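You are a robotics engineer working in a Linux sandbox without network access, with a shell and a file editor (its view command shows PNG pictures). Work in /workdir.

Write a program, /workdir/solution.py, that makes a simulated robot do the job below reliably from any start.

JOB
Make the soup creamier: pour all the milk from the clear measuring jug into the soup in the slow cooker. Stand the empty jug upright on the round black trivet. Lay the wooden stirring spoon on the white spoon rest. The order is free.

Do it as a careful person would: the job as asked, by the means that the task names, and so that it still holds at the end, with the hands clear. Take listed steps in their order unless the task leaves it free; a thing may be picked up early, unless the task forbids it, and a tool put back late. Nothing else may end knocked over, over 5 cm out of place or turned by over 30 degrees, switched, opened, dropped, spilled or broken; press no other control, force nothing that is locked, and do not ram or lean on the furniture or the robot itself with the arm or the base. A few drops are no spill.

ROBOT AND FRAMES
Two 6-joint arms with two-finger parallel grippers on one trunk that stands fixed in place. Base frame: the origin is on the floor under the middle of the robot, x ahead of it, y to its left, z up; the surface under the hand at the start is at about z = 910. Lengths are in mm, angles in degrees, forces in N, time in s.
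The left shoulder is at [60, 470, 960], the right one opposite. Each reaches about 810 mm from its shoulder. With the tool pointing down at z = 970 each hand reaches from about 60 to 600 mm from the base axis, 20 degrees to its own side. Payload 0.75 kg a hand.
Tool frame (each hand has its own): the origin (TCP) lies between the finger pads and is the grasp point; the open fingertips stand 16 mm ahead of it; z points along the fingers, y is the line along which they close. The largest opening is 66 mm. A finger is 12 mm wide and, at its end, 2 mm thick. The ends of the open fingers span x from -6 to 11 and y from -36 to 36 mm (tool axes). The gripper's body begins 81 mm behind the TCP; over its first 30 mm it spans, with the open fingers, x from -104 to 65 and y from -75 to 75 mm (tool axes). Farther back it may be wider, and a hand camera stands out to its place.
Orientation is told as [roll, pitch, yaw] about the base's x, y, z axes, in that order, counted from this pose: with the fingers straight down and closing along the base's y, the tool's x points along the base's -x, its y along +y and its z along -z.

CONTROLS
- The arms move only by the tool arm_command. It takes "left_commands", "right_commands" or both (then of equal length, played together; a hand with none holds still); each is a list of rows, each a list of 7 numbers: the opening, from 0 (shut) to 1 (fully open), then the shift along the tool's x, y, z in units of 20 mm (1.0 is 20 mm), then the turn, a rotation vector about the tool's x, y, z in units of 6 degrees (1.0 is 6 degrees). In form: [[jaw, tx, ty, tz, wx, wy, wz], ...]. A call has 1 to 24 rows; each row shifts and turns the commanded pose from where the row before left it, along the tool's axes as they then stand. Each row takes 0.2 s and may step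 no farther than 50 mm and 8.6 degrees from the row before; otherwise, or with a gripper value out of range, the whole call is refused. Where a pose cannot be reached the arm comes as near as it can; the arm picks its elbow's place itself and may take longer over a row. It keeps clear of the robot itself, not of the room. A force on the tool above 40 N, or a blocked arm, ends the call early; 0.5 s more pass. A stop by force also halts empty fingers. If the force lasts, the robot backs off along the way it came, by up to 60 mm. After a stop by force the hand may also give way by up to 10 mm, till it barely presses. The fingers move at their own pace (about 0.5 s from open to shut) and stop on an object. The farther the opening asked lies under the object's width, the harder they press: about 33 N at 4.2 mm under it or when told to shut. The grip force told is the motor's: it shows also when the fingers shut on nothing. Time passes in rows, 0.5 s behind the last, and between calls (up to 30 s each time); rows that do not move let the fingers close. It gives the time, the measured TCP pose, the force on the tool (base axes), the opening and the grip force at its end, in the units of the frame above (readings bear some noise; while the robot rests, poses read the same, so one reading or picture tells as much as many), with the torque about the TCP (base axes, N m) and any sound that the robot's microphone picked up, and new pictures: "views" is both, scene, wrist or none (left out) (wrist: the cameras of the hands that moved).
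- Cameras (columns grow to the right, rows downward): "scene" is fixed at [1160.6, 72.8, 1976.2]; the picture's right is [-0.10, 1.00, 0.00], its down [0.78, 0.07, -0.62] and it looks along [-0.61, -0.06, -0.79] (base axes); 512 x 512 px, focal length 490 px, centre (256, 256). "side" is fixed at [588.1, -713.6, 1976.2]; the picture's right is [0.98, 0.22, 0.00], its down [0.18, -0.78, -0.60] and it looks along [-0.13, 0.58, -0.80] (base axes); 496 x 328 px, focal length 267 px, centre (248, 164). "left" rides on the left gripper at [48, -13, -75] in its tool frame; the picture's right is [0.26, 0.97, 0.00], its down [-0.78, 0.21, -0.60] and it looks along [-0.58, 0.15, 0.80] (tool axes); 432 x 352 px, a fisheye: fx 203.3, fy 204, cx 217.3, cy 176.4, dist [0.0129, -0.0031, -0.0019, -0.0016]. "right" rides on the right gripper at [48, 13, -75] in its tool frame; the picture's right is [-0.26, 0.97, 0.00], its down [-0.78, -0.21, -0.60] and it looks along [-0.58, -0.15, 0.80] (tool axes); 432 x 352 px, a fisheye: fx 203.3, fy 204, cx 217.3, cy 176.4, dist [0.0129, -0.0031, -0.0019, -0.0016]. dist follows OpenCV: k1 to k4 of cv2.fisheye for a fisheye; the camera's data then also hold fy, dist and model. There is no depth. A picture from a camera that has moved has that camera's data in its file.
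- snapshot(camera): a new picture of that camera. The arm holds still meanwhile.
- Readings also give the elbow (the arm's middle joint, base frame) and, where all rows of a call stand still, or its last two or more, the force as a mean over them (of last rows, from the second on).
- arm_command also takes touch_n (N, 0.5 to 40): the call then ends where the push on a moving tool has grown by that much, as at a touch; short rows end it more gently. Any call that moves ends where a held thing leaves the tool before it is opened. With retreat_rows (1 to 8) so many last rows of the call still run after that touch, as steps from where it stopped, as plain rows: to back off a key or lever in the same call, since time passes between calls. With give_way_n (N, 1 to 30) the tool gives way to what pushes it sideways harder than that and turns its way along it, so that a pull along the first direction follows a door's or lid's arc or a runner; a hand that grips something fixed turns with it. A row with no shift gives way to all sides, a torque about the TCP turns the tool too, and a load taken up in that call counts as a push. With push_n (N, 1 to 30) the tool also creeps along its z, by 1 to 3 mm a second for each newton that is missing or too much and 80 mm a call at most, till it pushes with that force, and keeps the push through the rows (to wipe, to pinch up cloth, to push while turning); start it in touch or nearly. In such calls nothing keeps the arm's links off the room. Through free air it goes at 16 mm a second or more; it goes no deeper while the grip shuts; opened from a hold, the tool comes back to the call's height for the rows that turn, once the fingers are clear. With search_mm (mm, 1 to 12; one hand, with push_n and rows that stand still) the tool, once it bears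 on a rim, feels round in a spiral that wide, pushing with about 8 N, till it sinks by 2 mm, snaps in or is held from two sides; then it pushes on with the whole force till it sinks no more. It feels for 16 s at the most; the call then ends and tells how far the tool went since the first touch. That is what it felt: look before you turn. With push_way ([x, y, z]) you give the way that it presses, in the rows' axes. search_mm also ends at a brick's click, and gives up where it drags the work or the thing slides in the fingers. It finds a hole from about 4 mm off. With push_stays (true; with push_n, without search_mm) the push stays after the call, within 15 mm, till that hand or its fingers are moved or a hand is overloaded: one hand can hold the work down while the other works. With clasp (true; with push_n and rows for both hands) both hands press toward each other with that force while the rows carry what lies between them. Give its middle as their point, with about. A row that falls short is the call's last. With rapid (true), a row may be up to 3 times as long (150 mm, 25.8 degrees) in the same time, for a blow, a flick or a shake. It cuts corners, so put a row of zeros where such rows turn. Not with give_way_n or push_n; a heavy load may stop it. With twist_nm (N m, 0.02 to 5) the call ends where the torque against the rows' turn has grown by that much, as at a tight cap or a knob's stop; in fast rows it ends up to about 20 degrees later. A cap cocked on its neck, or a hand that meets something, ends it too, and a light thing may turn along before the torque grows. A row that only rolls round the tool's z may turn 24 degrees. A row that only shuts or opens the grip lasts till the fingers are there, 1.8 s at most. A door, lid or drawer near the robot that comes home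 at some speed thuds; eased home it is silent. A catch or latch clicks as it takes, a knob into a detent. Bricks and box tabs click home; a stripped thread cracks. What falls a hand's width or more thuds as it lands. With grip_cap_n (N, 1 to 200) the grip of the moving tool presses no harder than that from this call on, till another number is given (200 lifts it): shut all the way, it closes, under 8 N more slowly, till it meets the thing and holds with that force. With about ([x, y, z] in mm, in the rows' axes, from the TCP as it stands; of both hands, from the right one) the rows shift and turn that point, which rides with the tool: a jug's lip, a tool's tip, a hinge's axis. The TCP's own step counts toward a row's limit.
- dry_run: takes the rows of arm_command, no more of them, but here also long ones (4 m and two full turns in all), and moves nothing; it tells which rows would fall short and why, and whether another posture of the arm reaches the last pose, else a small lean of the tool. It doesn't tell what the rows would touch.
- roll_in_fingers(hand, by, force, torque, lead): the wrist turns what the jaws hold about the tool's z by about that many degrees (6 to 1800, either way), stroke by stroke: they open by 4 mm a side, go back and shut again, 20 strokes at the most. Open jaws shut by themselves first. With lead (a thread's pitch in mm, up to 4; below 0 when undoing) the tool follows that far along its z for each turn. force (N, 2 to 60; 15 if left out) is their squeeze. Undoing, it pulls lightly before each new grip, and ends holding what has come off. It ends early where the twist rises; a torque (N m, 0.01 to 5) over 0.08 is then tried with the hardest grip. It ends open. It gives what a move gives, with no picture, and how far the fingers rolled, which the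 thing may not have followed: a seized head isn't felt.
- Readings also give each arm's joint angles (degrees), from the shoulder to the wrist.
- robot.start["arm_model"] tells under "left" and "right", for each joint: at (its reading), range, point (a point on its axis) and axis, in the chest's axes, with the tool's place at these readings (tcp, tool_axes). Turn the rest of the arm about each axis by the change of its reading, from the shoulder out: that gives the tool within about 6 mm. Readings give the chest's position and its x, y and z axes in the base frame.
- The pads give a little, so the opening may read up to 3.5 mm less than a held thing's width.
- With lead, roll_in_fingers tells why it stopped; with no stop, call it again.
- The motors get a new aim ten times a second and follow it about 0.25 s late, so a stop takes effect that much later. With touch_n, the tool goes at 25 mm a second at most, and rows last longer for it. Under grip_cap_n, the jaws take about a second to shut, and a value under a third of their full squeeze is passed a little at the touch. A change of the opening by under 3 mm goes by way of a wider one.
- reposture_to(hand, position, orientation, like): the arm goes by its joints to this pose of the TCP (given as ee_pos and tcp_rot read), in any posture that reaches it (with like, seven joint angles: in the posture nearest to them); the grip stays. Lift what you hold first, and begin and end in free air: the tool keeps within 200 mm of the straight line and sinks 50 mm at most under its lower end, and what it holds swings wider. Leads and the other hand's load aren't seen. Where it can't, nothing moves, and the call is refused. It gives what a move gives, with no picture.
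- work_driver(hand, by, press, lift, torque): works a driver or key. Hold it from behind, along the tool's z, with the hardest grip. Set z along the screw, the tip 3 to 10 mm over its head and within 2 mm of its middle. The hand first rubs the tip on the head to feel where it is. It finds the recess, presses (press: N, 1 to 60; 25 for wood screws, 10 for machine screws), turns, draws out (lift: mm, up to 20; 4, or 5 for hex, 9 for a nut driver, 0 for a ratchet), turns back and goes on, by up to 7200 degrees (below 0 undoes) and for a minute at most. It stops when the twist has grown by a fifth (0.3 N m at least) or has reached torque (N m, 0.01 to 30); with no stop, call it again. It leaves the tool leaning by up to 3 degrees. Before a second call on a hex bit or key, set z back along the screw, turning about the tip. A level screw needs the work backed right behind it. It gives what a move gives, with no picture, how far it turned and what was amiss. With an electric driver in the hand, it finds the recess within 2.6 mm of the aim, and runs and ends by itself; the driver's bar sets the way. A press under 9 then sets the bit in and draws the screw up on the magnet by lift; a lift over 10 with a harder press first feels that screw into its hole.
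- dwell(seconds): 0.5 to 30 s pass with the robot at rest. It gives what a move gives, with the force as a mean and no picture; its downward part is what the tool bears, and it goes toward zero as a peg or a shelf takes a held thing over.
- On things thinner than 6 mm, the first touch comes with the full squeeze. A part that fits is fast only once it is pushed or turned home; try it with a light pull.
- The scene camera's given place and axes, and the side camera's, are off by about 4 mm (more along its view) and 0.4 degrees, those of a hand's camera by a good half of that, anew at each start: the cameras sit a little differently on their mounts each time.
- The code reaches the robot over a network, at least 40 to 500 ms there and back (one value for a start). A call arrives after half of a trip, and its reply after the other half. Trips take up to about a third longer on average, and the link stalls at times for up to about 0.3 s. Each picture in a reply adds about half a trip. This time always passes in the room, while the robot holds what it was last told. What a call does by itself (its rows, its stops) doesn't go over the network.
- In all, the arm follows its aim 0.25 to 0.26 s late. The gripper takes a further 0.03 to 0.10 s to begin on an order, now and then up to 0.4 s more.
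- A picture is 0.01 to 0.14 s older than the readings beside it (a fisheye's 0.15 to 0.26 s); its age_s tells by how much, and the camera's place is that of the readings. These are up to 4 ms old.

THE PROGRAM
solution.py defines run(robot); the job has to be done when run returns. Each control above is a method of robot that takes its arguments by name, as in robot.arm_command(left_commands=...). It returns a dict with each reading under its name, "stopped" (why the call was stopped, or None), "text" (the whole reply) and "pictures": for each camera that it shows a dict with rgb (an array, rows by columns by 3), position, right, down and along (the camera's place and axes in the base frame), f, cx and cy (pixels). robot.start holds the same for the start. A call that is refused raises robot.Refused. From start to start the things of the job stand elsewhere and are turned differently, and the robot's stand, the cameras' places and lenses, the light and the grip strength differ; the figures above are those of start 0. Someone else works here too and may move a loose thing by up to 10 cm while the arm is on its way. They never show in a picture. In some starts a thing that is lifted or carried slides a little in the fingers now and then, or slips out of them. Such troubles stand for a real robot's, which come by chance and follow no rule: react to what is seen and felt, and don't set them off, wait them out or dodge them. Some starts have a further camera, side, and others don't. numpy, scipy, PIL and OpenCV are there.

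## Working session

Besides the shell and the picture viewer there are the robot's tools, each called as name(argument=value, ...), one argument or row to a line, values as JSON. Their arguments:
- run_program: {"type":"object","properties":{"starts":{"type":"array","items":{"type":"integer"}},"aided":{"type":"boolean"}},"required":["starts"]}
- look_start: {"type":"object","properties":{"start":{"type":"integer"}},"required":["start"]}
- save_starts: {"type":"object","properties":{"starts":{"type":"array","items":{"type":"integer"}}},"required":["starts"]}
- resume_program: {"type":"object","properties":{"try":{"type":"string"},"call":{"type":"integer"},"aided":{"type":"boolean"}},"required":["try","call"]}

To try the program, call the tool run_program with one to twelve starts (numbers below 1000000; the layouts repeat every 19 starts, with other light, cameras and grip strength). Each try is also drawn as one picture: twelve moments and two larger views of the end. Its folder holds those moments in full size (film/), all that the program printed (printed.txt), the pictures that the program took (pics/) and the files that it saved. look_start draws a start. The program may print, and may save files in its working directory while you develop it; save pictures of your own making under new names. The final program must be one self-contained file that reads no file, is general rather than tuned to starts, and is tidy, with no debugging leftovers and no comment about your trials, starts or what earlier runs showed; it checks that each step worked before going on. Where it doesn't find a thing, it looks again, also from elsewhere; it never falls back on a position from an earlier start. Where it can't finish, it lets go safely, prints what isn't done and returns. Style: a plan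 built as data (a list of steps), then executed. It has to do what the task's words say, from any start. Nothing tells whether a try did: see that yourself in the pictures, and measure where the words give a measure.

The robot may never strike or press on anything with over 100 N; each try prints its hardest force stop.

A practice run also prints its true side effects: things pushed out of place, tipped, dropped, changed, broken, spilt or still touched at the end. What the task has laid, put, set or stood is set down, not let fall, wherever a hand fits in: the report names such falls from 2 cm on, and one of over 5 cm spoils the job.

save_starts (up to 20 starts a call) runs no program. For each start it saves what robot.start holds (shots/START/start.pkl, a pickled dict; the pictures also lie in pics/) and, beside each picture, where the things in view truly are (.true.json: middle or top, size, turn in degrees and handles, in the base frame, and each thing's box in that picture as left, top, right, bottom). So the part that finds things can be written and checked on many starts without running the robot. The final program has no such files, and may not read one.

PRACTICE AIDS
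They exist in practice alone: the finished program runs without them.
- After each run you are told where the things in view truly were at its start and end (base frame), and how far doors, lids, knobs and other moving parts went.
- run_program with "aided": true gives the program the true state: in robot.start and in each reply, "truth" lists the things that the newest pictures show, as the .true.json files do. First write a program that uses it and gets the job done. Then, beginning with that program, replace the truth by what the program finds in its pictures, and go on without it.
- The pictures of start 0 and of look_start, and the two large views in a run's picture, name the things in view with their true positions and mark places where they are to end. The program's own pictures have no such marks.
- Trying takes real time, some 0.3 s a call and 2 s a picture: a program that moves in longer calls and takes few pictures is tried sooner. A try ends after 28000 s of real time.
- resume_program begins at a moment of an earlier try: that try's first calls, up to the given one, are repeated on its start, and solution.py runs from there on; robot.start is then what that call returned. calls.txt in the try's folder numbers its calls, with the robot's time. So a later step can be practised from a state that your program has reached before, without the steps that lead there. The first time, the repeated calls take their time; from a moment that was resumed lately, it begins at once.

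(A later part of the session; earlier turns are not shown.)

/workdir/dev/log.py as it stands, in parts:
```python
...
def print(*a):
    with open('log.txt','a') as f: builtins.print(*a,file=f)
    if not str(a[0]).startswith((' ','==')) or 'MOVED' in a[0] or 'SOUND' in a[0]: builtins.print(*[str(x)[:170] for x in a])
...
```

run_program(
  starts=[110,111,112,113,114,115,116,117,118,119,120,121],
)

```text
start 110: the program ran to its end; ended at 249 s after 160 calls; force stops 0; side effects: none; picture: runs/054_start110/film.png
truly, at the start (base frame, mm): measuring jug middle [369.0, 184.0, 983.0], turned -103.0 degrees; stoneware crock middle [650.0, 300.0, 1055.0], turned 76.0 degrees; trivet middle [420.0, -30.0, 920.0], turned 90.0 degrees; wooden spoon middle [399.0, -300.0, 917.0], turned 90.0 degrees; spoon rest middle [527.0, -319.0, 925.0], turned 101.0 degrees; pepper shaker middle [360.0, -530.0, 954.0], turned 130.0 degrees; carrot piece middle [590.0, 401.0, 1094.0], turned 76.0 degrees; potato chunk middle [583.0, 361.0, 1093.0], turned 76.0 degrees; potato chunk middle [593.0, 399.0, 1072.0], turned 76.0 degrees; carrot piece middle [574.0, 323.0, 1093.0], turned 76.0 degrees; potato chunk middle [592.0, 361.0, 1072.0], turned 76.0 degrees; beef crumble middle [600.0, 363.0, 1094.0], turned 76.0 degrees; potato chunk middle [589.0, 325.0, 1072.0], turned 76.0 degrees; carrot piece middle [603.0, 335.0, 1094.0], turned 76.0 degrees; melting cheese piece middle [626.0, 398.0, 1097.0], turned 76.0 degrees; potato chunk middle [597.0, 313.0, 1094.0], turned 76.0 degrees
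truly, at the end (base frame, mm): measuring jug middle [409.0, -31.0, 1001.0], turned -173.0 degrees; stoneware crock middle [650.0, 300.0, 1055.0], turned 76.0 degrees; trivet middle [420.0, -30.0, 920.0], turned 90.0 degrees; wooden spoon middle [529.0, -334.0, 931.0], turned 101.0 degrees; spoon rest middle [528.0, -318.0, 925.0], turned 101.0 degrees; pepper shaker middle [360.0, -530.0, 954.0], turned 130.0 degrees; carrot piece middle [590.0, 401.0, 1094.0], turned 76.0 degrees; potato chunk middle [583.0, 361.0, 1093.0], turned 76.0 degrees; potato chunk middle [593.0, 399.0, 1072.0], turned 76.0 degrees; carrot piece middle [574.0, 323.0, 1093.0], turned 76.0 degrees; potato chunk middle [592.0, 361.0, 1072.0], turned 76.0 degrees; beef crumble middle [600.0, 363.0, 1094.0], turned 76.0 degrees; potato chunk middle [589.0, 325.0, 1072.0], turned 76.0 degrees; carrot piece middle [603.0, 335.0, 1094.0], turned 76.0 degrees; melting cheese piece middle [626.0, 398.0, 1097.0], turned 76.0 degrees; potato chunk middle [596.0, 313.0, 1094.0], turned 76.0 degrees
truly, parts that move: left lid clip turns from 90 (shut) to 16 (open) degrees: 16 at the start, 16 to 16 on the way, 16 at the end
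Done: lay the spoon on the spoon rest.
Done: pour the milk into the soup and stand the jug on the trivet.

start 111: the program ran to its end; ended at 282 s after 160 calls; force stops 0; side effects: none; picture: runs/054_start111/film.png
truly, at the start (base frame, mm): measuring jug middle [330.0, 215.0, 983.0], turned 90.0 degrees; stoneware crock middle [600.0, 300.0, 1055.0], turned 76.0 degrees; trivet middle [370.0, -30.0, 920.0], turned 90.0 degrees; wooden spoon middle [313.0, -299.0, 916.0], turned 87.0 degrees; spoon rest middle [468.0, -280.0, 925.0], turned 90.0 degrees; pepper shaker middle [310.0, -530.0, 954.0], turned 130.0 degrees; carrot piece middle [540.0, 401.0, 1094.0], turned 76.0 degrees; potato chunk middle [533.0, 361.0, 1093.0], turned 76.0 degrees; potato chunk middle [543.0, 399.0, 1072.0], turned 76.0 degrees; carrot piece middle [524.0, 323.0, 1093.0], turned 76.0 degrees; potato chunk middle [542.0, 361.0, 1072.0], turned 76.0 degrees; beef crumble middle [550.0, 363.0, 1094.0], turned 76.0 degrees; potato chunk middle [541.0, 361.0, 1040.0], turned 76.0 degrees; melting cheese piece middle [576.0, 398.0, 1097.0], turned 76.0 degrees; potato chunk middle [539.0, 325.0, 1072.0], turned 76.0 degrees; carrot piece middle [553.0, 335.0, 1094.0], turned 76.0 degrees
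truly, at the end (base frame, mm): measuring jug middle [381.0, -21.0, 1001.0], turned 62.0 degrees; stoneware crock middle [600.0, 300.0, 1055.0], turned 76.0 degrees; trivet middle [370.0, -30.0, 920.0], turned 90.0 degrees; wooden spoon middle [468.0, -299.0, 932.0], turned 91.0 degrees; spoon rest middle [465.0, -281.0, 925.0], turned 91.0 degrees; pepper shaker middle [310.0, -530.0, 954.0], turned 130.0 degrees; carrot piece middle [540.0, 401.0, 1094.0], turned 76.0 degrees; potato chunk middle [533.0, 361.0, 1093.0], turned 76.0 degrees; potato chunk middle [543.0, 399.0, 1072.0], turned 76.0 degrees; carrot piece middle [524.0, 323.0, 1093.0], turned 76.0 degrees; potato chunk middle [542.0, 361.0, 1072.0], turned 76.0 degrees; beef crumble middle [550.0, 363.0, 1094.0], turned 76.0 degrees; potato chunk middle [541.0, 361.0, 1040.0], turned 76.0 degrees; melting cheese piece middle [576.0, 398.0, 1097.0], turned 76.0 degrees; potato chunk middle [539.0, 325.0, 1072.0], turned 76.0 degrees; carrot piece middle [553.0, 335.0, 1094.0], turned 76.0 degrees
truly, parts that move: left lid clip turns from 90 (shut) to 16 (open) degrees: 16 at the start, 16 to 16 on the way, 16 at the end; right lid clip turns from 90 (shut) to 16 (open) degrees: 16 at the start, 16 to 16 on the way, 16 at the end
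Done: lay the spoon on the spoon rest.
Done: pour the milk into the soup and stand the jug on the trivet.

start 112: the program ran to its end; ended at 238 s after 156 calls; force stops 0; side effects: none; picture: runs/054_start112/film.png
truly, at the start (base frame, mm): measuring jug middle [380.0, 165.0, 983.0], turned 90.0 degrees; stoneware crock middle [650.0, 250.0, 1055.0], turned 76.0 degrees; trivet middle [420.0, -80.0, 920.0], turned 90.0 degrees; wooden spoon middle [341.0, -368.0, 916.0], turned -92.0 degrees; spoon rest middle [520.0, -344.0, 925.0], turned -78.0 degrees; pepper shaker middle [360.0, -580.0, 954.0], turned 130.0 degrees; carrot piece middle [590.0, 351.0, 1094.0], turned 76.0 degrees; potato chunk middle [583.0, 311.0, 1093.0], turned 76.0 degrees; potato chunk middle [593.0, 349.0, 1072.0], turned 76.0 degrees; potato chunk middle [592.0, 311.0, 1072.0], turned 76.0 degrees; carrot piece middle [574.0, 273.0, 1093.0], turned 76.0 degrees; beef chunk middle [597.0, 345.0, 1041.0], turned 76.0 degrees; beef crumble middle [600.0, 313.0, 1094.0], turned 76.0 degrees; potato chunk middle [591.0, 311.0, 1040.0], turned 76.0 degrees; melting cheese piece middle [626.0, 348.0, 1097.0], turned 76.0 degrees; potato chunk middle [589.0, 275.0, 1072.0], turned 76.0 degrees
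truly, at the end (base frame, mm): measuring jug middle [427.0, -70.0, 1001.0], turned 61.0 degrees; stoneware crock middle [650.0, 250.0, 1055.0], turned 76.0 degrees; trivet middle [420.0, -81.0, 920.0], turned 90.0 degrees; wooden spoon middle [520.0, -323.0, 932.0], turned -76.0 degrees; spoon rest middle [520.0, -344.0, 925.0], turned -79.0 degrees; pepper shaker middle [360.0, -580.0, 954.0], turned 130.0 degrees; carrot piece middle [590.0, 351.0, 1094.0], turned 76.0 degrees; potato chunk middle [583.0, 311.0, 1093.0], turned 76.0 degrees; potato chunk middle [593.0, 349.0, 1072.0], turned 76.0 degrees; potato chunk middle [592.0, 311.0, 1072.0], turned 76.0 degrees; carrot piece middle [574.0, 273.0, 1093.0], turned 76.0 degrees; beef chunk middle [597.0, 345.0, 1041.0], turned 76.0 degrees; beef crumble middle [600.0, 313.0, 1094.0], turned 76.0 degrees; potato chunk middle [591.0, 311.0, 1040.0], turned 76.0 degrees; melting cheese piece middle [626.0, 348.0, 1097.0], turned 76.0 degrees; potato chunk middle [589.0, 275.0, 1072.0], turned 76.0 degrees
truly, parts that move: left lid clip turns from 90 (shut) to 16 (open) degrees: 16 at the start, 16 to 16 on the way, 16 at the end; right lid clip turns from 90 (shut) to 16 (open) degrees: 16 at the start, 16 to 16 on the way, 16 at the end
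Done: lay the spoon on the spoon rest.
Done: pour the milk into the soup and stand the jug on the trivet.

start 113: the program ran to its end; ended at 308 s after 216 calls; force stops 0; side effects: none; picture: runs/054_start113/film.png
truly, at the start (base frame, mm): measuring jug middle [330.0, 215.0, 983.0], turned 90.0 degrees; stoneware crock middle [600.0, 300.0, 1055.0], turned 76.0 degrees; trivet middle [370.0, -30.0, 920.0], turned 90.0 degrees; wooden spoon middle [364.0, -313.0, 917.0], turned -93.0 degrees; spoon rest middle [468.0, -280.0, 925.0], turned 90.0 degrees; pepper shaker middle [310.0, -530.0, 954.0], turned 130.0 degrees; carrot piece middle [540.0, 401.0, 1094.0], turned 76.0 degrees; potato chunk middle [533.0, 361.0, 1093.0], turned 76.0 degrees; potato chunk middle [543.0, 399.0, 1072.0], turned 76.0 degrees; carrot piece middle [524.0, 323.0, 1093.0], turned 76.0 degrees; potato chunk middle [542.0, 361.0, 1072.0], turned 76.0 degrees; beef crumble middle [550.0, 363.0, 1094.0], turned 76.0 degrees; potato chunk middle [541.0, 361.0, 1040.0], turned 76.0 degrees; melting cheese piece middle [576.0, 398.0, 1097.0], turned 76.0 degrees; potato chunk middle [539.0, 325.0, 1072.0], turned 76.0 degrees; carrot piece middle [553.0, 335.0, 1094.0], turned 76.0 degrees
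truly, at the end (base frame, mm): measuring jug middle [376.0, -13.0, 1001.0], turned 61.0 degrees; stoneware crock middle [600.0, 300.0, 1055.0], turned 76.0 degrees; trivet middle [370.0, -30.0, 920.0], turned 90.0 degrees; wooden spoon middle [466.0, -294.0, 932.0], turned 91.0 degrees; spoon rest middle [468.0, -280.0, 925.0], turned 90.0 degrees; pepper shaker middle [310.0, -530.0, 954.0], turned 130.0 degrees; carrot piece middle [540.0, 401.0, 1094.0], turned 76.0 degrees; potato chunk middle [533.0, 361.0, 1093.0], turned 76.0 degrees; potato chunk middle [543.0, 399.0, 1072.0], turned 76.0 degrees; carrot piece middle [524.0, 323.0, 1093.0], turned 76.0 degrees; potato chunk middle [542.0, 361.0, 1072.0], turned 76.0 degrees; beef crumble middle [550.0, 363.0, 1094.0], turned 76.0 degrees; potato chunk middle [541.0, 361.0, 1040.0], turned 76.0 degrees; melting cheese piece middle [576.0, 398.0, 1097.0], turned 76.0 degrees; potato chunk middle [539.0, 325.0, 1072.0], turned 76.0 degrees; carrot piece middle [553.0, 335.0, 1094.0], turned 76.0 degrees
truly, parts that move: left lid clip turns from 90 (shut) to 16 (open) degrees: 16 at the start, 16 to 16 on the way, 16 at the end; right lid clip turns from 90 (shut) to 16 (open) degrees: 16 at the start, 16 to 16 on the way, 16 at the end
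lay spoon: the wooden spoon slipped out of the right hand
Done: lay the spoon on the spoon rest.
Done: pour the milk into the soup and stand the jug on the trivet.

start 114: the program ran to its end; ended at 228 s after 159 calls; force stops 0; side effects: none; picture: runs/054_start114/film.png
truly, at the start (base frame, mm): measuring jug middle [380.0, 165.0, 983.0], turned 90.0 degrees; stoneware crock middle [650.0, 250.0, 1055.0], turned 76.0 degrees; trivet middle [420.0, -80.0, 920.0], turned 90.0 degrees; wooden spoon middle [391.0, -369.0, 917.0], turned 104.0 degrees; spoon rest middle [526.0, -372.0, 925.0], turned 87.0 degrees; pepper shaker middle [360.0, -580.0, 954.0], turned 130.0 degrees; carrot piece middle [590.0, 351.0, 1094.0], turned 76.0 degrees; potato chunk middle [583.0, 311.0, 1093.0], turned 76.0 degrees; potato chunk middle [593.0, 349.0, 1072.0], turned 76.0 degrees; potato chunk middle [592.0, 311.0, 1072.0], turned 76.0 degrees; carrot piece middle [574.0, 273.0, 1093.0], turned 76.0 degrees; beef crumble middle [600.0, 313.0, 1094.0], turned 76.0 degrees; potato chunk middle [591.0, 311.0, 1040.0], turned 76.0 degrees; melting cheese piece middle [626.0, 348.0, 1097.0], turned 76.0 degrees; potato chunk middle [589.0, 275.0, 1072.0], turned 76.0 degrees; carrot piece middle [603.0, 285.0, 1094.0], turned 76.0 degrees
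truly, at the end (base frame, mm): measuring jug middle [424.0, -70.0, 1001.0], turned 62.0 degrees; stoneware crock middle [650.0, 250.0, 1055.0], turned 76.0 degrees; trivet middle [420.0, -81.0, 920.0], turned 90.0 degrees; wooden spoon middle [523.0, -390.0, 932.0], turned 87.0 degrees; spoon rest middle [525.0, -373.0, 925.0], turned 88.0 degrees; pepper shaker middle [360.0, -580.0, 954.0], turned 130.0 degrees; carrot piece middle [590.0, 351.0, 1094.0], turned 76.0 degrees; potato chunk middle [583.0, 311.0, 1093.0], turned 76.0 degrees; potato chunk middle [593.0, 349.0, 1072.0], turned 76.0 degrees; potato chunk middle [592.0, 311.0, 1072.0], turned 76.0 degrees; carrot piece middle [574.0, 273.0, 1093.0], turned 76.0 degrees; beef crumble middle [600.0, 313.0, 1094.0], turned 76.0 degrees; potato chunk middle [591.0, 311.0, 1040.0], turned 76.0 degrees; melting cheese piece middle [626.0, 348.0, 1097.0], turned 76.0 degrees; potato chunk middle [589.0, 275.0, 1072.0], turned 76.0 degrees; carrot piece middle [603.0, 285.0, 1094.0], turned 76.0 degrees
truly, parts that move: left lid clip turns from 90 (shut) to 16 (open) degrees: 16 at the start, 16 to 16 on the way, 16 at the end; right lid clip turns from 90 (shut) to 16 (open) degrees: 16 at the start, 16 to 16 on the way, 16 at the end
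Done: lay the spoon on the spoon rest.
Done: pour the milk into the soup and stand the jug on the trivet.

start 115: the program ran to its end; ended at 254 s after 169 calls; force stops 0; side effects: none; picture: runs/054_start115/film.png
truly, at the start (base frame, mm): measuring jug middle [430.0, 215.0, 983.0], turned 90.0 degrees; stoneware crock middle [700.0, 300.0, 1055.0], turned 76.0 degrees; trivet middle [470.0, -30.0, 920.0], turned 90.0 degrees; wooden spoon middle [449.0, -300.0, 917.0], turned 90.0 degrees; spoon rest middle [595.0, -327.0, 925.0], turned -89.0 degrees; pepper shaker middle [410.0, -530.0, 954.0], turned 130.0 degrees; potato chunk middle [633.0, 361.0, 1093.0], turned 76.0 degrees; slow cooker cord middle [398.0, 395.0, 822.0]; potato chunk middle [642.0, 361.0, 1072.0], turned 76.0 degrees; beef crumble middle [650.0, 363.0, 1094.0], turned 76.0 degrees; striped soup bowl middle [525.0, -675.0, 934.0], turned 90.0 degrees; potato chunk middle [639.0, 325.0, 1072.0], turned 76.0 degrees; potato chunk middle [647.0, 313.0, 1094.0], turned 76.0 degrees; melting cheese piece middle [676.0, 398.0, 1097.0], turned 76.0 degrees; beef chunk middle [638.0, 326.0, 1044.0], turned 76.0 degrees; slow cooker plug middle [379.0, 310.0, 805.0], turned -90.0 degrees
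truly, at the end (base frame, mm): measuring jug middle [477.0, -27.0, 1001.0], turned 72.0 degrees; stoneware crock middle [700.0, 300.0, 1055.0], turned 76.0 degrees; trivet middle [470.0, -30.0, 920.0], turned 90.0 degrees; wooden spoon middle [594.0, -316.0, 932.0], turned -88.0 degrees; spoon rest middle [594.0, -327.0, 925.0], turned -90.0 degrees; pepper shaker middle [410.0, -530.0, 954.0], turned 130.0 degrees; potato chunk middle [632.0, 361.0, 1093.0], turned 76.0 degrees; slow cooker cord middle [398.0, 395.0, 822.0]; potato chunk middle [642.0, 361.0, 1072.0], turned 76.0 degrees; beef crumble middle [650.0, 363.0, 1094.0], turned 76.0 degrees; striped soup bowl middle [525.0, -675.0, 934.0], turned 90.0 degrees; potato chunk middle [639.0, 325.0, 1072.0], turned 76.0 degrees; potato chunk middle [646.0, 313.0, 1094.0], turned 76.0 degrees; melting cheese piece middle [676.0, 398.0, 1097.0], turned 76.0 degrees; beef chunk middle [638.0, 326.0, 1044.0], turned 76.0 degrees; slow cooker plug middle [379.0, 310.0, 805.0], turned -90.0 degrees
truly, parts that move: left lid clip turns from 90 (shut) to 16 (open) degrees: 16 at the start, 16 to 16 on the way, 16 at the end; right lid clip turns from 90 (shut) to 16 (open) degrees: 16 at the start, 16 to 16 on the way, 16 at the end
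Done: lay the spoon on the spoon rest.
Done: pour the milk into the soup and stand the jug on the trivet.

start 116: the program ran to its end; ended at 280 s after 176 calls; force stops 0; side effects: none; picture: runs/054_start116/film.png
truly, at the start (base frame, mm): measuring jug middle [380.0, 165.0, 983.0], turned 90.0 degrees; stoneware crock middle [650.0, 250.0, 1055.0], turned 76.0 degrees; trivet middle [420.0, -80.0, 920.0], turned 90.0 degrees; wooden spoon middle [399.0, -350.0, 917.0], turned 90.0 degrees; spoon rest middle [508.0, -420.0, 925.0], turned -98.0 degrees; pepper shaker middle [360.0, -580.0, 954.0], turned 130.0 degrees; carrot piece middle [590.0, 351.0, 1094.0], turned 76.0 degrees; potato chunk middle [583.0, 311.0, 1093.0], turned 76.0 degrees; potato chunk middle [593.0, 349.0, 1072.0], turned 76.0 degrees; potato chunk middle [592.0, 311.0, 1072.0], turned 76.0 degrees; carrot piece middle [574.0, 273.0, 1093.0], turned 76.0 degrees; beef crumble middle [600.0, 313.0, 1094.0], turned 76.0 degrees; potato chunk middle [591.0, 311.0, 1040.0], turned 76.0 degrees; melting cheese piece middle [626.0, 348.0, 1097.0], turned 76.0 degrees; potato chunk middle [589.0, 275.0, 1072.0], turned 76.0 degrees; carrot piece middle [603.0, 285.0, 1094.0], turned 76.0 degrees
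truly, at the end (base frame, mm): measuring jug middle [429.0, -72.0, 1001.0], turned 61.0 degrees; stoneware crock middle [650.0, 250.0, 1055.0], turned 76.0 degrees; trivet middle [420.0, -81.0, 920.0], turned 90.0 degrees; wooden spoon middle [516.0, -409.0, 931.0], turned -98.0 degrees; spoon rest middle [508.0, -421.0, 925.0], turned -98.0 degrees; pepper shaker middle [360.0, -580.0, 954.0], turned 130.0 degrees; carrot piece middle [590.0, 351.0, 1094.0], turned 76.0 degrees; potato chunk middle [583.0, 311.0, 1093.0], turned 76.0 degrees; potato chunk middle [593.0, 349.0, 1072.0], turned 76.0 degrees; potato chunk middle [592.0, 311.0, 1072.0], turned 76.0 degrees; carrot piece middle [574.0, 273.0, 1093.0], turned 76.0 degrees; beef crumble middle [600.0, 313.0, 1094.0], turned 76.0 degrees; potato chunk middle [591.0, 311.0, 1040.0], turned 76.0 degrees; melting cheese piece middle [626.0, 348.0, 1097.0], turned 76.0 degrees; potato chunk middle [589.0, 275.0, 1072.0], turned 76.0 degrees; carrot piece middle [603.0, 285.0, 1094.0], turned 76.0 degrees
truly, parts that move: left lid clip turns from 90 (shut) to 16 (open) degrees: 16 at the start, 16 to 16 on the way, 16 at the end; right lid clip turns from 90 (shut) to 16 (open) degrees: 16 at the start, 16 to 16 on the way, 16 at the end
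Done: lay the spoon on the spoon rest.
Done: pour the milk into the soup and stand the jug on the trivet.

start 117: the program ran to its end; ended at 228 s after 161 calls; force stops 0; side effects: none; picture: runs/054_start117/film.png
truly, at the start (base frame, mm): measuring jug middle [330.0, 215.0, 983.0], turned 90.0 degrees; stoneware crock middle [600.0, 300.0, 1055.0], turned 76.0 degrees; trivet middle [370.0, -30.0, 920.0], turned 90.0 degrees; wooden spoon middle [349.0, -300.0, 917.0], turned 90.0 degrees; spoon rest middle [484.0, -317.0, 925.0], turned -90.0 degrees; pepper shaker middle [310.0, -530.0, 954.0], turned 130.0 degrees; carrot piece middle [540.0, 401.0, 1094.0], turned 76.0 degrees; potato chunk middle [533.0, 361.0, 1093.0], turned 76.0 degrees; potato chunk middle [543.0, 399.0, 1072.0], turned 76.0 degrees; carrot piece middle [524.0, 323.0, 1093.0], turned 76.0 degrees; potato chunk middle [542.0, 361.0, 1072.0], turned 76.0 degrees; beef crumble middle [550.0, 363.0, 1094.0], turned 76.0 degrees; beef chunk middle [547.0, 395.0, 1041.0], turned 76.0 degrees; potato chunk middle [541.0, 361.0, 1040.0], turned 76.0 degrees; melting cheese piece middle [576.0, 398.0, 1097.0], turned 76.0 degrees; potato chunk middle [539.0, 325.0, 1072.0], turned 76.0 degrees
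truly, at the end (base frame, mm): measuring jug middle [376.0, -22.0, 1001.0], turned 62.0 degrees; stoneware crock middle [600.0, 300.0, 1055.0], turned 76.0 degrees; trivet middle [370.0, -30.0, 920.0], turned 90.0 degrees; wooden spoon middle [488.0, -302.0, 931.0], turned -90.0 degrees; spoon rest middle [484.0, -317.0, 925.0], turned -90.0 degrees; pepper shaker middle [310.0, -530.0, 954.0], turned 130.0 degrees; carrot piece middle [540.0, 401.0, 1094.0], turned 76.0 degrees; potato chunk middle [533.0, 361.0, 1093.0], turned 76.0 degrees; potato chunk middle [543.0, 399.0, 1072.0], turned 76.0 degrees; carrot piece middle [524.0, 323.0, 1093.0], turned 76.0 degrees; potato chunk middle [542.0, 361.0, 1072.0], turned 76.0 degrees; beef crumble middle [550.0, 363.0, 1094.0], turned 76.0 degrees; beef chunk middle [547.0, 395.0, 1041.0], turned 76.0 degrees; potato chunk middle [541.0, 361.0, 1040.0], turned 76.0 degrees; melting cheese piece middle [576.0, 398.0, 1097.0], turned 76.0 degrees; potato chunk middle [539.0, 325.0, 1072.0], turned 76.0 degrees
truly, parts that move: left lid clip turns from 90 (shut) to 16 (open) degrees: 16 at the start, 16 to 16 on the way, 16 at the end; right lid clip turns from 90 (shut) to 16 (open) degrees: 16 at the start, 16 to 16 on the way, 16 at the end
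Done: lay the spoon on the spoon rest.
Done: pour the milk into the soup and stand the jug on the trivet.

start 118: the program ran to its end; ended at 264 s after 158 calls; force stops 0; side effects: none; picture: runs/054_start118/film.png
truly, at the start (base frame, mm): measuring jug middle [369.0, 124.0, 983.0], turned -98.0 degrees; stoneware crock middle [650.0, 250.0, 1055.0], turned 76.0 degrees; trivet middle [420.0, -80.0, 920.0], turned 90.0 degrees; wooden spoon middle [399.0, -350.0, 917.0], turned 90.0 degrees; spoon rest middle [507.0, -350.0, 925.0], turned -94.0 degrees; pepper shaker middle [360.0, -580.0, 954.0], turned 130.0 degrees; carrot piece middle [590.0, 351.0, 1094.0], turned 76.0 degrees; potato chunk middle [583.0, 311.0, 1093.0], turned 76.0 degrees; potato chunk middle [593.0, 349.0, 1072.0], turned 76.0 degrees; potato chunk middle [592.0, 311.0, 1072.0], turned 76.0 degrees; carrot piece middle [574.0, 273.0, 1093.0], turned 76.0 degrees; beef crumble middle [600.0, 313.0, 1094.0], turned 76.0 degrees; potato chunk middle [591.0, 311.0, 1040.0], turned 76.0 degrees; melting cheese piece middle [626.0, 348.0, 1097.0], turned 76.0 degrees; potato chunk middle [589.0, 275.0, 1072.0], turned 76.0 degrees; carrot piece middle [603.0, 285.0, 1094.0], turned 76.0 degrees
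truly, at the end (base frame, mm): measuring jug middle [407.0, -92.0, 1001.0], turned -179.0 degrees; stoneware crock middle [650.0, 250.0, 1055.0], turned 76.0 degrees; trivet middle [420.0, -80.0, 920.0], turned 90.0 degrees; wooden spoon middle [509.0, -339.0, 932.0], turned -94.0 degrees; spoon rest middle [507.0, -350.0, 925.0], turned -95.0 degrees; pepper shaker middle [360.0, -580.0, 954.0], turned 130.0 degrees; carrot piece middle [590.0, 351.0, 1094.0], turned 76.0 degrees; potato chunk middle [583.0, 311.0, 1093.0], turned 76.0 degrees; potato chunk middle [593.0, 349.0, 1072.0], turned 76.0 degrees; potato chunk middle [592.0, 311.0, 1072.0], turned 76.0 degrees; carrot piece middle [574.0, 273.0, 1093.0], turned 76.0 degrees; beef crumble middle [600.0, 313.0, 1094.0], turned 76.0 degrees; potato chunk middle [591.0, 311.0, 1040.0], turned 76.0 degrees; melting cheese piece middle [626.0, 348.0, 1097.0], turned 76.0 degrees; potato chunk middle [589.0, 275.0, 1072.0], turned 76.0 degrees; carrot piece middle [603.0, 285.0, 1094.0], turned 76.0 degrees
truly, parts that move: left lid clip turns from 90 (shut) to 16 (open) degrees: 16 at the start, 16 to 16 on the way, 16 at the end
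Done: lay the spoon on the spoon rest.
Done: pour the milk into the soup and stand the jug on the trivet.

start 119: the program ran to its end; ended at 264 s after 178 calls; force stops 0; side effects: none; picture: runs/054_start119/film.png
truly, at the start (base frame, mm): measuring jug middle [337.0, 74.0, 983.0], turned -87.0 degrees; stoneware crock middle [600.0, 200.0, 1055.0], turned 76.0 degrees; trivet middle [370.0, -130.0, 920.0], turned 90.0 degrees; wooden spoon middle [329.0, -405.0, 917.0], turned 80.0 degrees; spoon rest middle [488.0, -404.0, 925.0], turned -95.0 degrees; pepper shaker middle [310.0, -630.0, 954.0], turned 130.0 degrees; carrot piece middle [540.0, 301.0, 1094.0], turned 76.0 degrees; potato chunk middle [543.0, 299.0, 1072.0], turned 76.0 degrees; potato chunk middle [533.0, 261.0, 1093.0], turned 76.0 degrees; potato chunk middle [542.0, 261.0, 1072.0], turned 76.0 degrees; melting cheese piece middle [576.0, 298.0, 1097.0], turned 76.0 degrees; beef crumble middle [550.0, 263.0, 1094.0], turned 76.0 degrees; carrot piece middle [524.0, 223.0, 1093.0], turned 76.0 degrees; potato chunk middle [603.0, 316.0, 1100.0], turned 76.0 degrees; potato chunk middle [580.0, 288.0, 1071.0], turned 76.0 degrees; potato chunk middle [586.0, 278.0, 1099.0], turned 76.0 degrees
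truly, at the end (base frame, mm): measuring jug middle [358.0, -128.0, 1001.0], turned -180.0 degrees; stoneware crock middle [600.0, 200.0, 1055.0], turned 76.0 degrees; trivet middle [370.0, -130.0, 920.0], turned 90.0 degrees; wooden spoon middle [495.0, -389.0, 931.0], turned -95.0 degrees; spoon rest middle [487.0, -404.0, 925.0], turned -95.0 degrees; pepper shaker middle [310.0, -630.0, 954.0], turned 130.0 degrees; carrot piece middle [540.0, 301.0, 1094.0], turned 76.0 degrees; potato chunk middle [543.0, 299.0, 1072.0], turned 76.0 degrees; potato chunk middle [533.0, 261.0, 1093.0], turned 76.0 degrees; potato chunk middle [542.0, 261.0, 1072.0], turned 76.0 degrees; melting cheese piece middle [576.0, 298.0, 1097.0], turned 76.0 degrees; beef crumble middle [550.0, 263.0, 1094.0], turned 76.0 degrees; carrot piece middle [524.0, 223.0, 1093.0], turned 76.0 degrees; potato chunk middle [603.0, 316.0, 1100.0], turned 76.0 degrees; potato chunk middle [580.0, 288.0, 1071.0], turned 76.0 degrees; potato chunk middle [586.0, 278.0, 1099.0], turned 76.0 degrees
truly, parts that move: left lid clip turns from 90 (shut) to 16 (open) degrees: 16 at the start, 16 to 16 on the way, 16 at the end
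Done: lay the spoon on the spoon rest.
Done: pour the milk into the soup and stand the jug on the trivet.

start 120: the program ran to its end; ended at 298 s after 161 calls; force stops 0; side effects: none; picture: runs/054_start120/film.png
truly, at the start (base frame, mm): measuring jug middle [380.0, 115.0, 983.0], turned 90.0 degrees; stoneware crock middle [650.0, 200.0, 1055.0], turned 76.0 degrees; trivet middle [420.0, -130.0, 920.0], turned 90.0 degrees; wooden spoon middle [399.0, -400.0, 917.0], turned 90.0 degrees; spoon rest middle [521.0, -486.0, 925.0], turned -94.0 degrees; pepper shaker middle [360.0, -630.0, 954.0], turned 130.0 degrees; potato chunk middle [593.0, 299.0, 1072.0], turned 76.0 degrees; potato chunk middle [583.0, 261.0, 1093.0], turned 76.0 degrees; potato chunk middle [592.0, 261.0, 1072.0], turned 76.0 degrees; beef crumble middle [600.0, 263.0, 1094.0], turned 76.0 degrees; melting cheese piece middle [626.0, 298.0, 1097.0], turned 76.0 degrees; carrot piece middle [574.0, 223.0, 1093.0], turned 76.0 degrees; potato chunk middle [591.0, 261.0, 1040.0], turned 76.0 degrees; slow cooker cord middle [348.0, 295.0, 822.0]; potato chunk middle [630.0, 288.0, 1071.0], turned 76.0 degrees; potato chunk middle [653.0, 316.0, 1100.0], turned 76.0 degrees
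truly, at the end (base frame, mm): measuring jug middle [424.0, -115.0, 1001.0], turned 58.0 degrees; stoneware crock middle [650.0, 200.0, 1055.0], turned 76.0 degrees; trivet middle [420.0, -130.0, 920.0], turned 90.0 degrees; wooden spoon middle [524.0, -467.0, 931.0], turned -94.0 degrees; spoon rest middle [521.0, -486.0, 925.0], turned -94.0 degrees; pepper shaker middle [360.0, -630.0, 954.0], turned 130.0 degrees; potato chunk middle [593.0, 299.0, 1072.0], turned 76.0 degrees; potato chunk middle [583.0, 261.0, 1093.0], turned 76.0 degrees; potato chunk middle [592.0, 261.0, 1072.0], turned 76.0 degrees; beef crumble middle [600.0, 263.0, 1094.0], turned 76.0 degrees; melting cheese piece middle [626.0, 298.0, 1097.0], turned 76.0 degrees; carrot piece middle [574.0, 223.0, 1093.0], turned 76.0 degrees; potato chunk middle [591.0, 261.0, 1040.0], turned 76.0 degrees; slow cooker cord middle [348.0, 295.0, 822.0]; potato chunk middle [630.0, 288.0, 1071.0], turned 76.0 degrees; potato chunk middle [653.0, 316.0, 1100.0], turned 76.0 degrees
truly, parts that move: left lid clip turns from 90 (shut) to 16 (open) degrees: 16 at the start, 16 to 16 on the way, 16 at the end; right lid clip turns from 90 (shut) to 16 (open) degrees: 16 at the start, 16 to 16 on the way, 16 at the end
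Done: lay the spoon on the spoon rest.
Done: pour the milk into the soup and stand the jug on the trivet.

start 121: the program ran to its end; ended at 235 s after 168 calls; force stops 0; side effects: none; picture: runs/054_start121/film.png
truly, at the start (base frame, mm): measuring jug middle [380.0, 165.0, 983.0], turned 90.0 degrees; stoneware crock middle [650.0, 250.0, 1055.0], turned 76.0 degrees; trivet middle [420.0, -80.0, 920.0], turned 90.0 degrees; wooden spoon middle [399.0, -350.0, 917.0], turned 90.0 degrees; spoon rest middle [522.0, -301.0, 925.0], turned -77.0 degrees; pepper shaker middle [360.0, -580.0, 954.0], turned 130.0 degrees; carrot piece middle [590.0, 351.0, 1094.0], turned 76.0 degrees; potato chunk middle [583.0, 311.0, 1093.0], turned 76.0 degrees; potato chunk middle [593.0, 349.0, 1072.0], turned 76.0 degrees; potato chunk middle [592.0, 311.0, 1072.0], turned 76.0 degrees; carrot piece middle [574.0, 273.0, 1093.0], turned 76.0 degrees; beef crumble middle [600.0, 313.0, 1094.0], turned 76.0 degrees; melting cheese piece middle [626.0, 348.0, 1097.0], turned 76.0 degrees; potato chunk middle [589.0, 275.0, 1072.0], turned 76.0 degrees; carrot piece middle [603.0, 285.0, 1094.0], turned 76.0 degrees; slow cooker cord middle [348.0, 345.0, 822.0]
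truly, at the end (base frame, mm): measuring jug middle [418.0, -62.0, 1001.0], turned 62.0 degrees; stoneware crock middle [650.0, 250.0, 1055.0], turned 76.0 degrees; trivet middle [419.0, -81.0, 920.0], turned 90.0 degrees; wooden spoon middle [521.0, -283.0, 935.0], turned -77.0 degrees; spoon rest middle [521.0, -301.0, 925.0], turned -76.0 degrees; pepper shaker middle [360.0, -580.0, 954.0], turned 130.0 degrees; carrot piece middle [590.0, 351.0, 1094.0], turned 76.0 degrees; potato chunk middle [583.0, 311.0, 1093.0], turned 76.0 degrees; potato chunk middle [593.0, 349.0, 1072.0], turned 76.0 degrees; potato chunk middle [592.0, 311.0, 1072.0], turned 76.0 degrees; carrot piece middle [574.0, 273.0, 1093.0], turned 76.0 degrees; beef crumble middle [600.0, 313.0, 1094.0], turned 76.0 degrees; melting cheese piece middle [626.0, 348.0, 1097.0], turned 76.0 degrees; potato chunk middle [589.0, 275.0, 1072.0], turned 76.0 degrees; carrot piece middle [603.0, 285.0, 1094.0], turned 76.0 degrees; slow cooker cord middle [348.0, 345.0, 822.0]
truly, parts that move: left lid clip turns from 90 (shut) to 16 (open) degrees: 16 at the start, 16 to 16 on the way, 16 at the end; right lid clip turns from 90 (shut) to 16 (open) degrees: 16 at the start, 16 to 16 on the way, 16 at the end
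Done: lay the spoon on the spoon rest.
Done: pour the milk into the soup and stand the jug on the trivet.
```

```bash
cd /workdir; md5sum solution.py dev/final_v18.py; ls runs/054_start121 runs/054_start121/film; python3 - <<'EOF'
import cv2,glob,numpy as np
tiles=[]
for s in range(110,122):
    f=sorted(glob.glob(f'runs/054_start{s}/pics/*_right.png'))
    row=[cv2.imread(p) for p in f[-2:]]
    t=np.hstack(row); cv2.putText(t,str(s),(5,28),0,1,(0,255,255),2); tiles.append(t)
for k in range(2):
    T=tiles[6*k:6*k+6]; cv2.imwrite(f'/tmp/ends{k}.png',np.vstack([np.hstack(T[i:i+2]) for i in(0,2,4)]))
EOF
```

```text
dcd3e495ab2102780fc857a75305e4df  solution.py
dcd3e495ab2102780fc857a75305e4df  dev/final_v18.py
runs/054_start121:
calls.txt
film
film.png
pics
printed.txt
solution.py

runs/054_start121/film:
00_0s.png
01_11s.png
02_27s.png
03_44s.png
04_65s.png
05_78s.png
06_97s.png
07_111s.png
08_142s.png
09_173s.png
10_208s.png
11_235s.png
```

View /workdir/runs/054_start121/film.png

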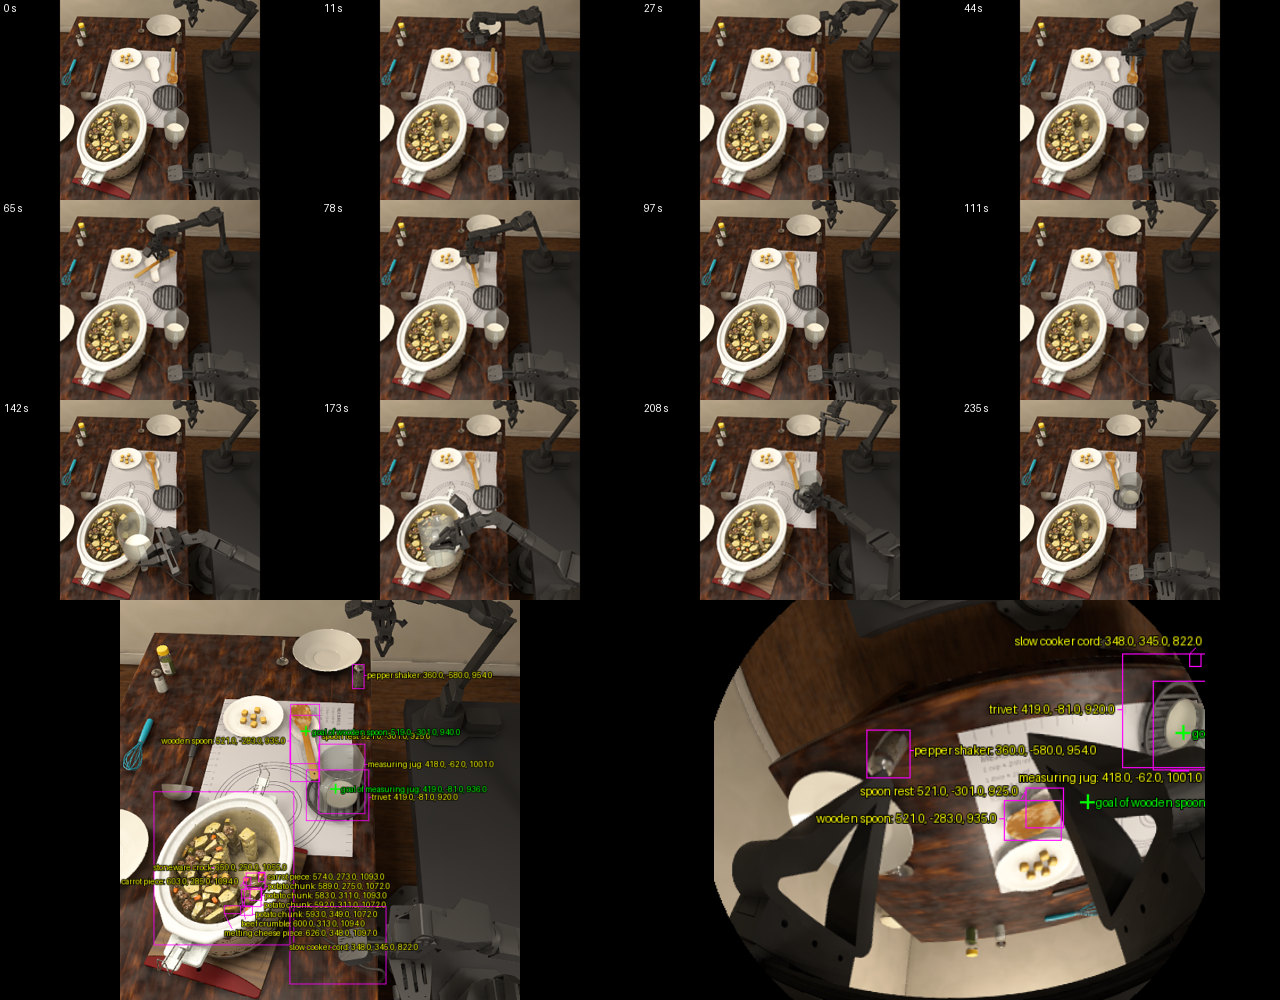

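View /tmp/ends0.png

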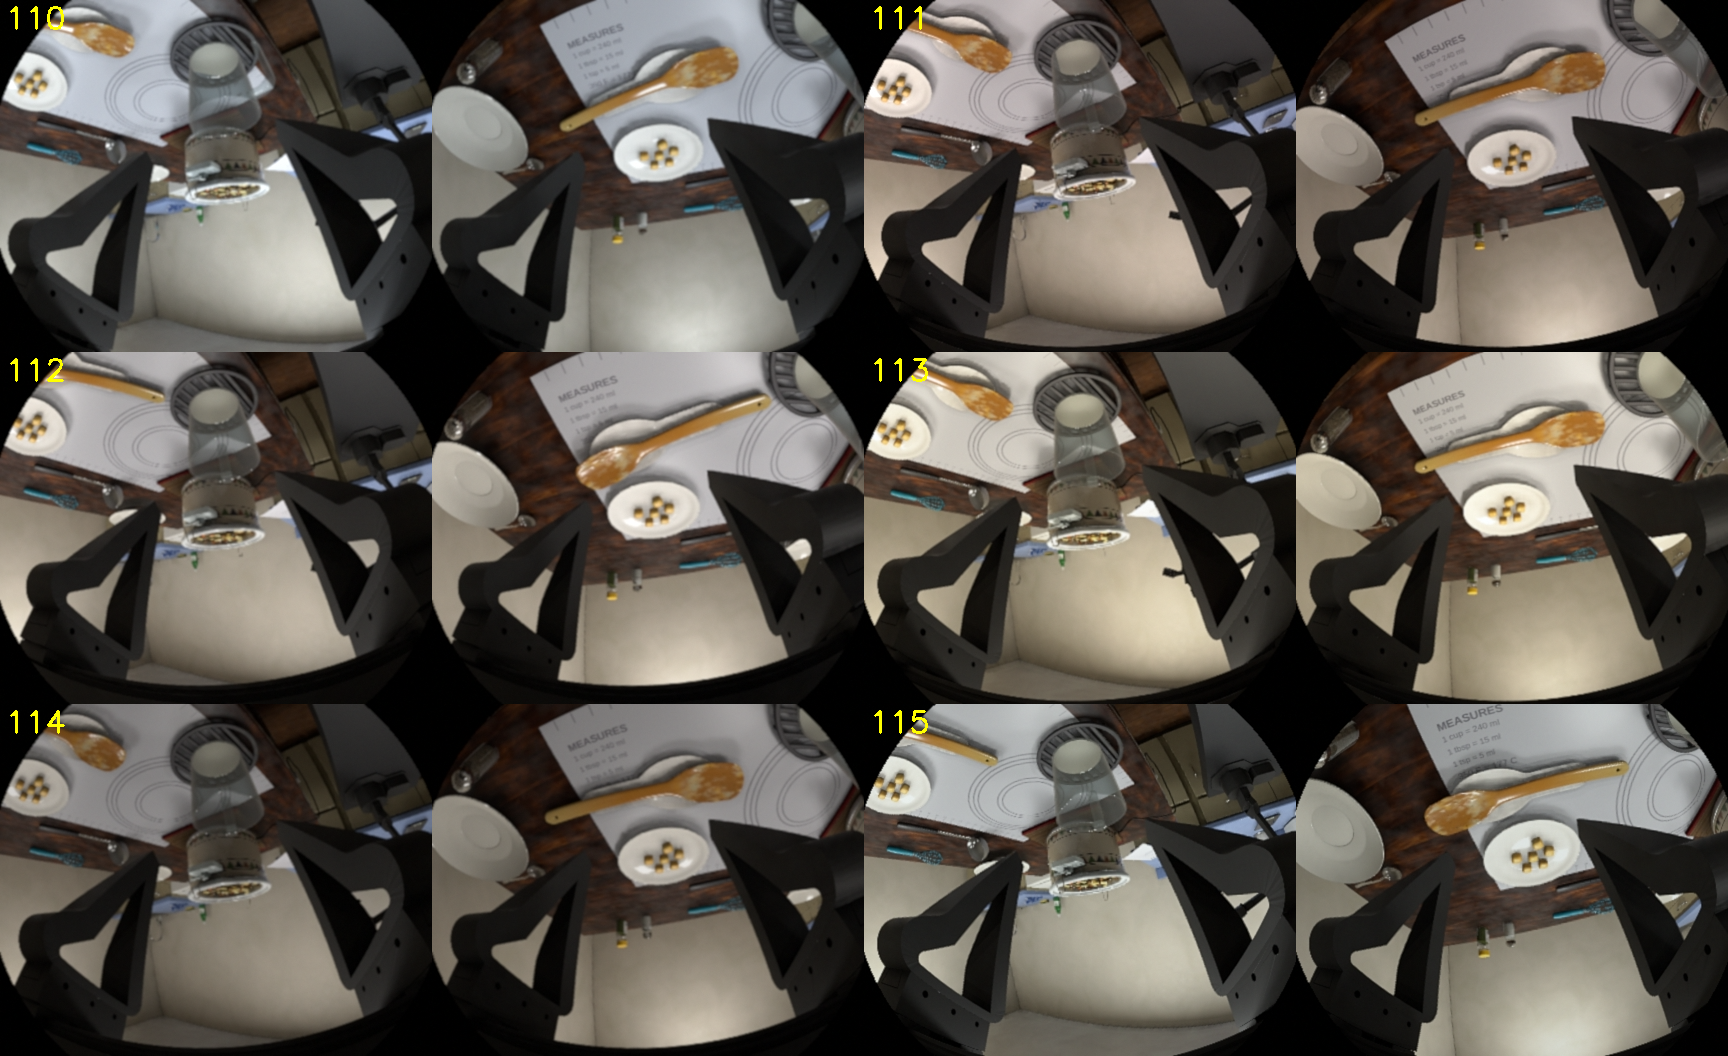

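View /tmp/ends1.png

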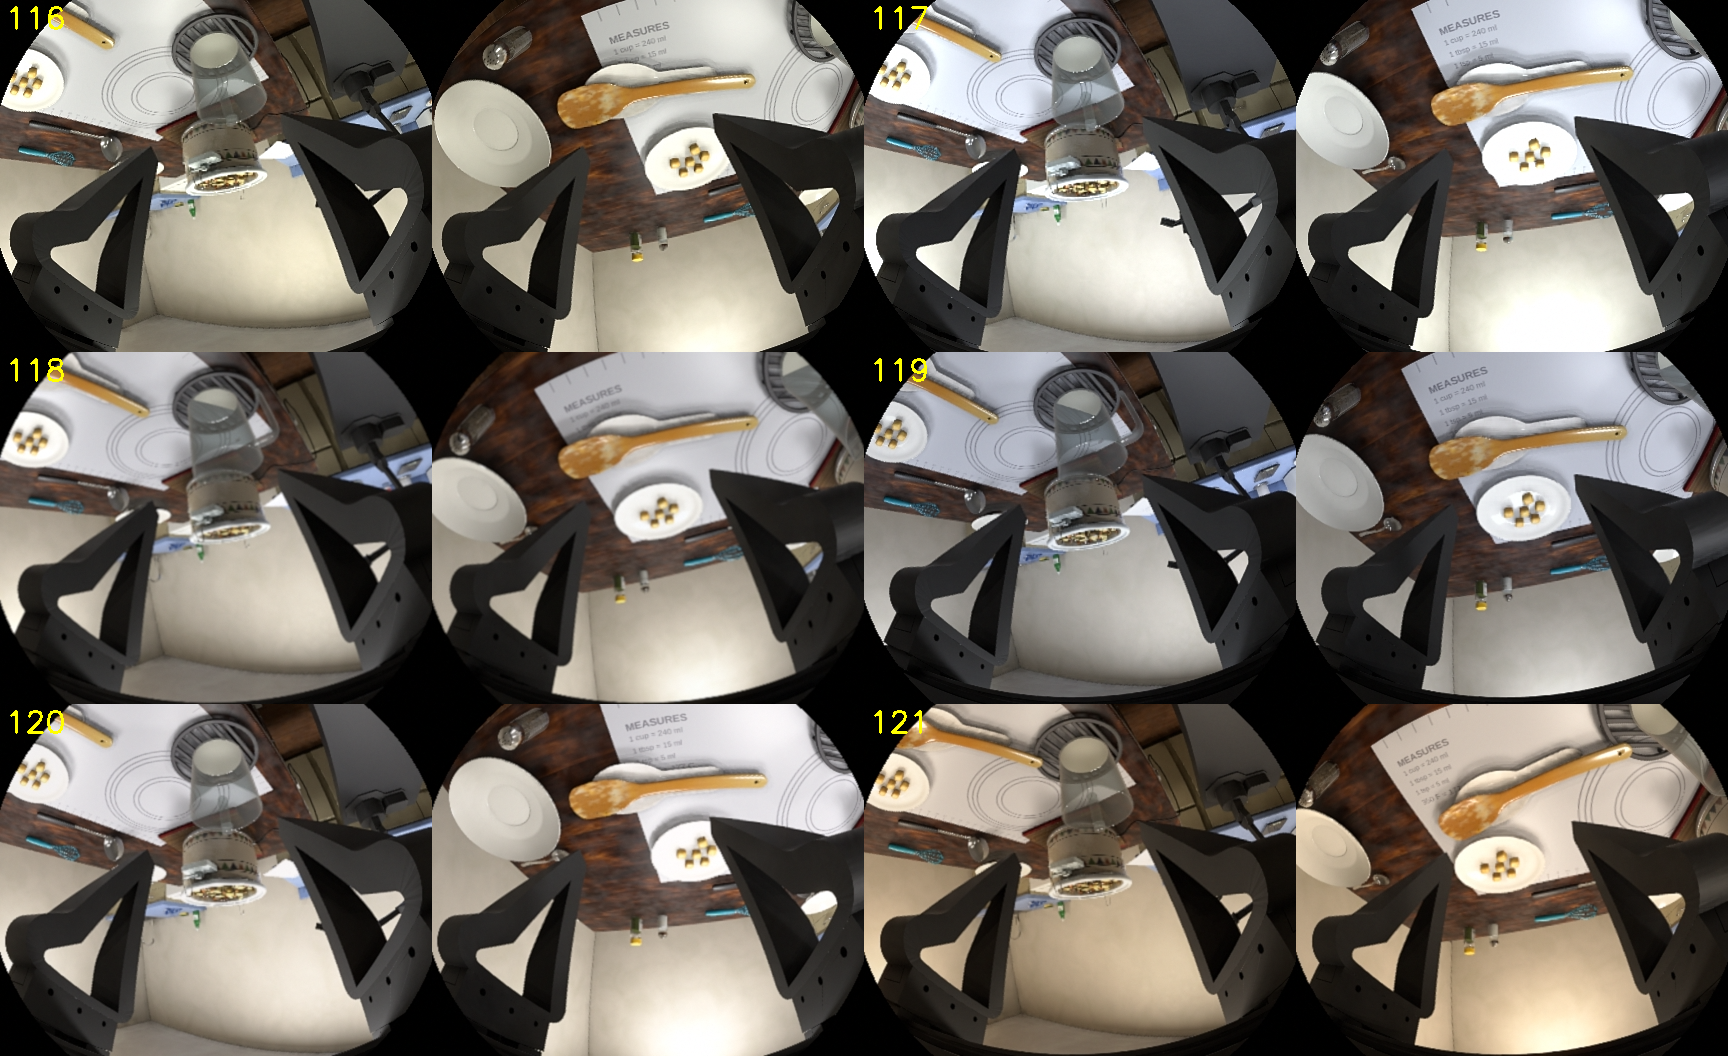

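```bash
cd /workdir && md5sum solution.py dev/final_v18.py && python -c "import ast;ast.parse(open('solution.py').read());print('parses')" && wc -l solution.py && grep -n -i -E "truth|open\(|pickle|\.json|imwrite|\.save\(" solution.py; ls; ls -d */054* 2>/dev/null; grep -n "EMPTY_JUG" solution.py
```

```text
dcd3e495ab2102780fc857a75305e4df  solution.py
dcd3e495ab2102780fc857a75305e4df  dev/final_v18.py
parses
1164 solution.py
build.sh
dev
log.txt
pics
runs
shots
solution.py
src
src_v12
src_v14
src_v15
src_v16
src_v17
src_v18
start0
runs/054_start110
runs/054_start111
runs/054_start112
runs/054_start113
runs/054_start114
runs/054_start115
runs/054_start116
runs/054_start117
runs/054_start118
runs/054_start119
runs/054_start120
runs/054_start121
315:FULL_JUG, EMPTY_JUG = jug_shape(28.4), jug_shape(3.0)
991:    if job.jug is EMPTY_JUG:
1001:    job.jug = EMPTY_JUG
1089:                   for shape in (EMPTY_JUG, FULL_JUG))
1090:    if max(empty.merit, full.merit) < EMPTY_JUG.sure - 0.05:
1092:    job.seen[EMPTY_JUG.name] = empty.pose
```

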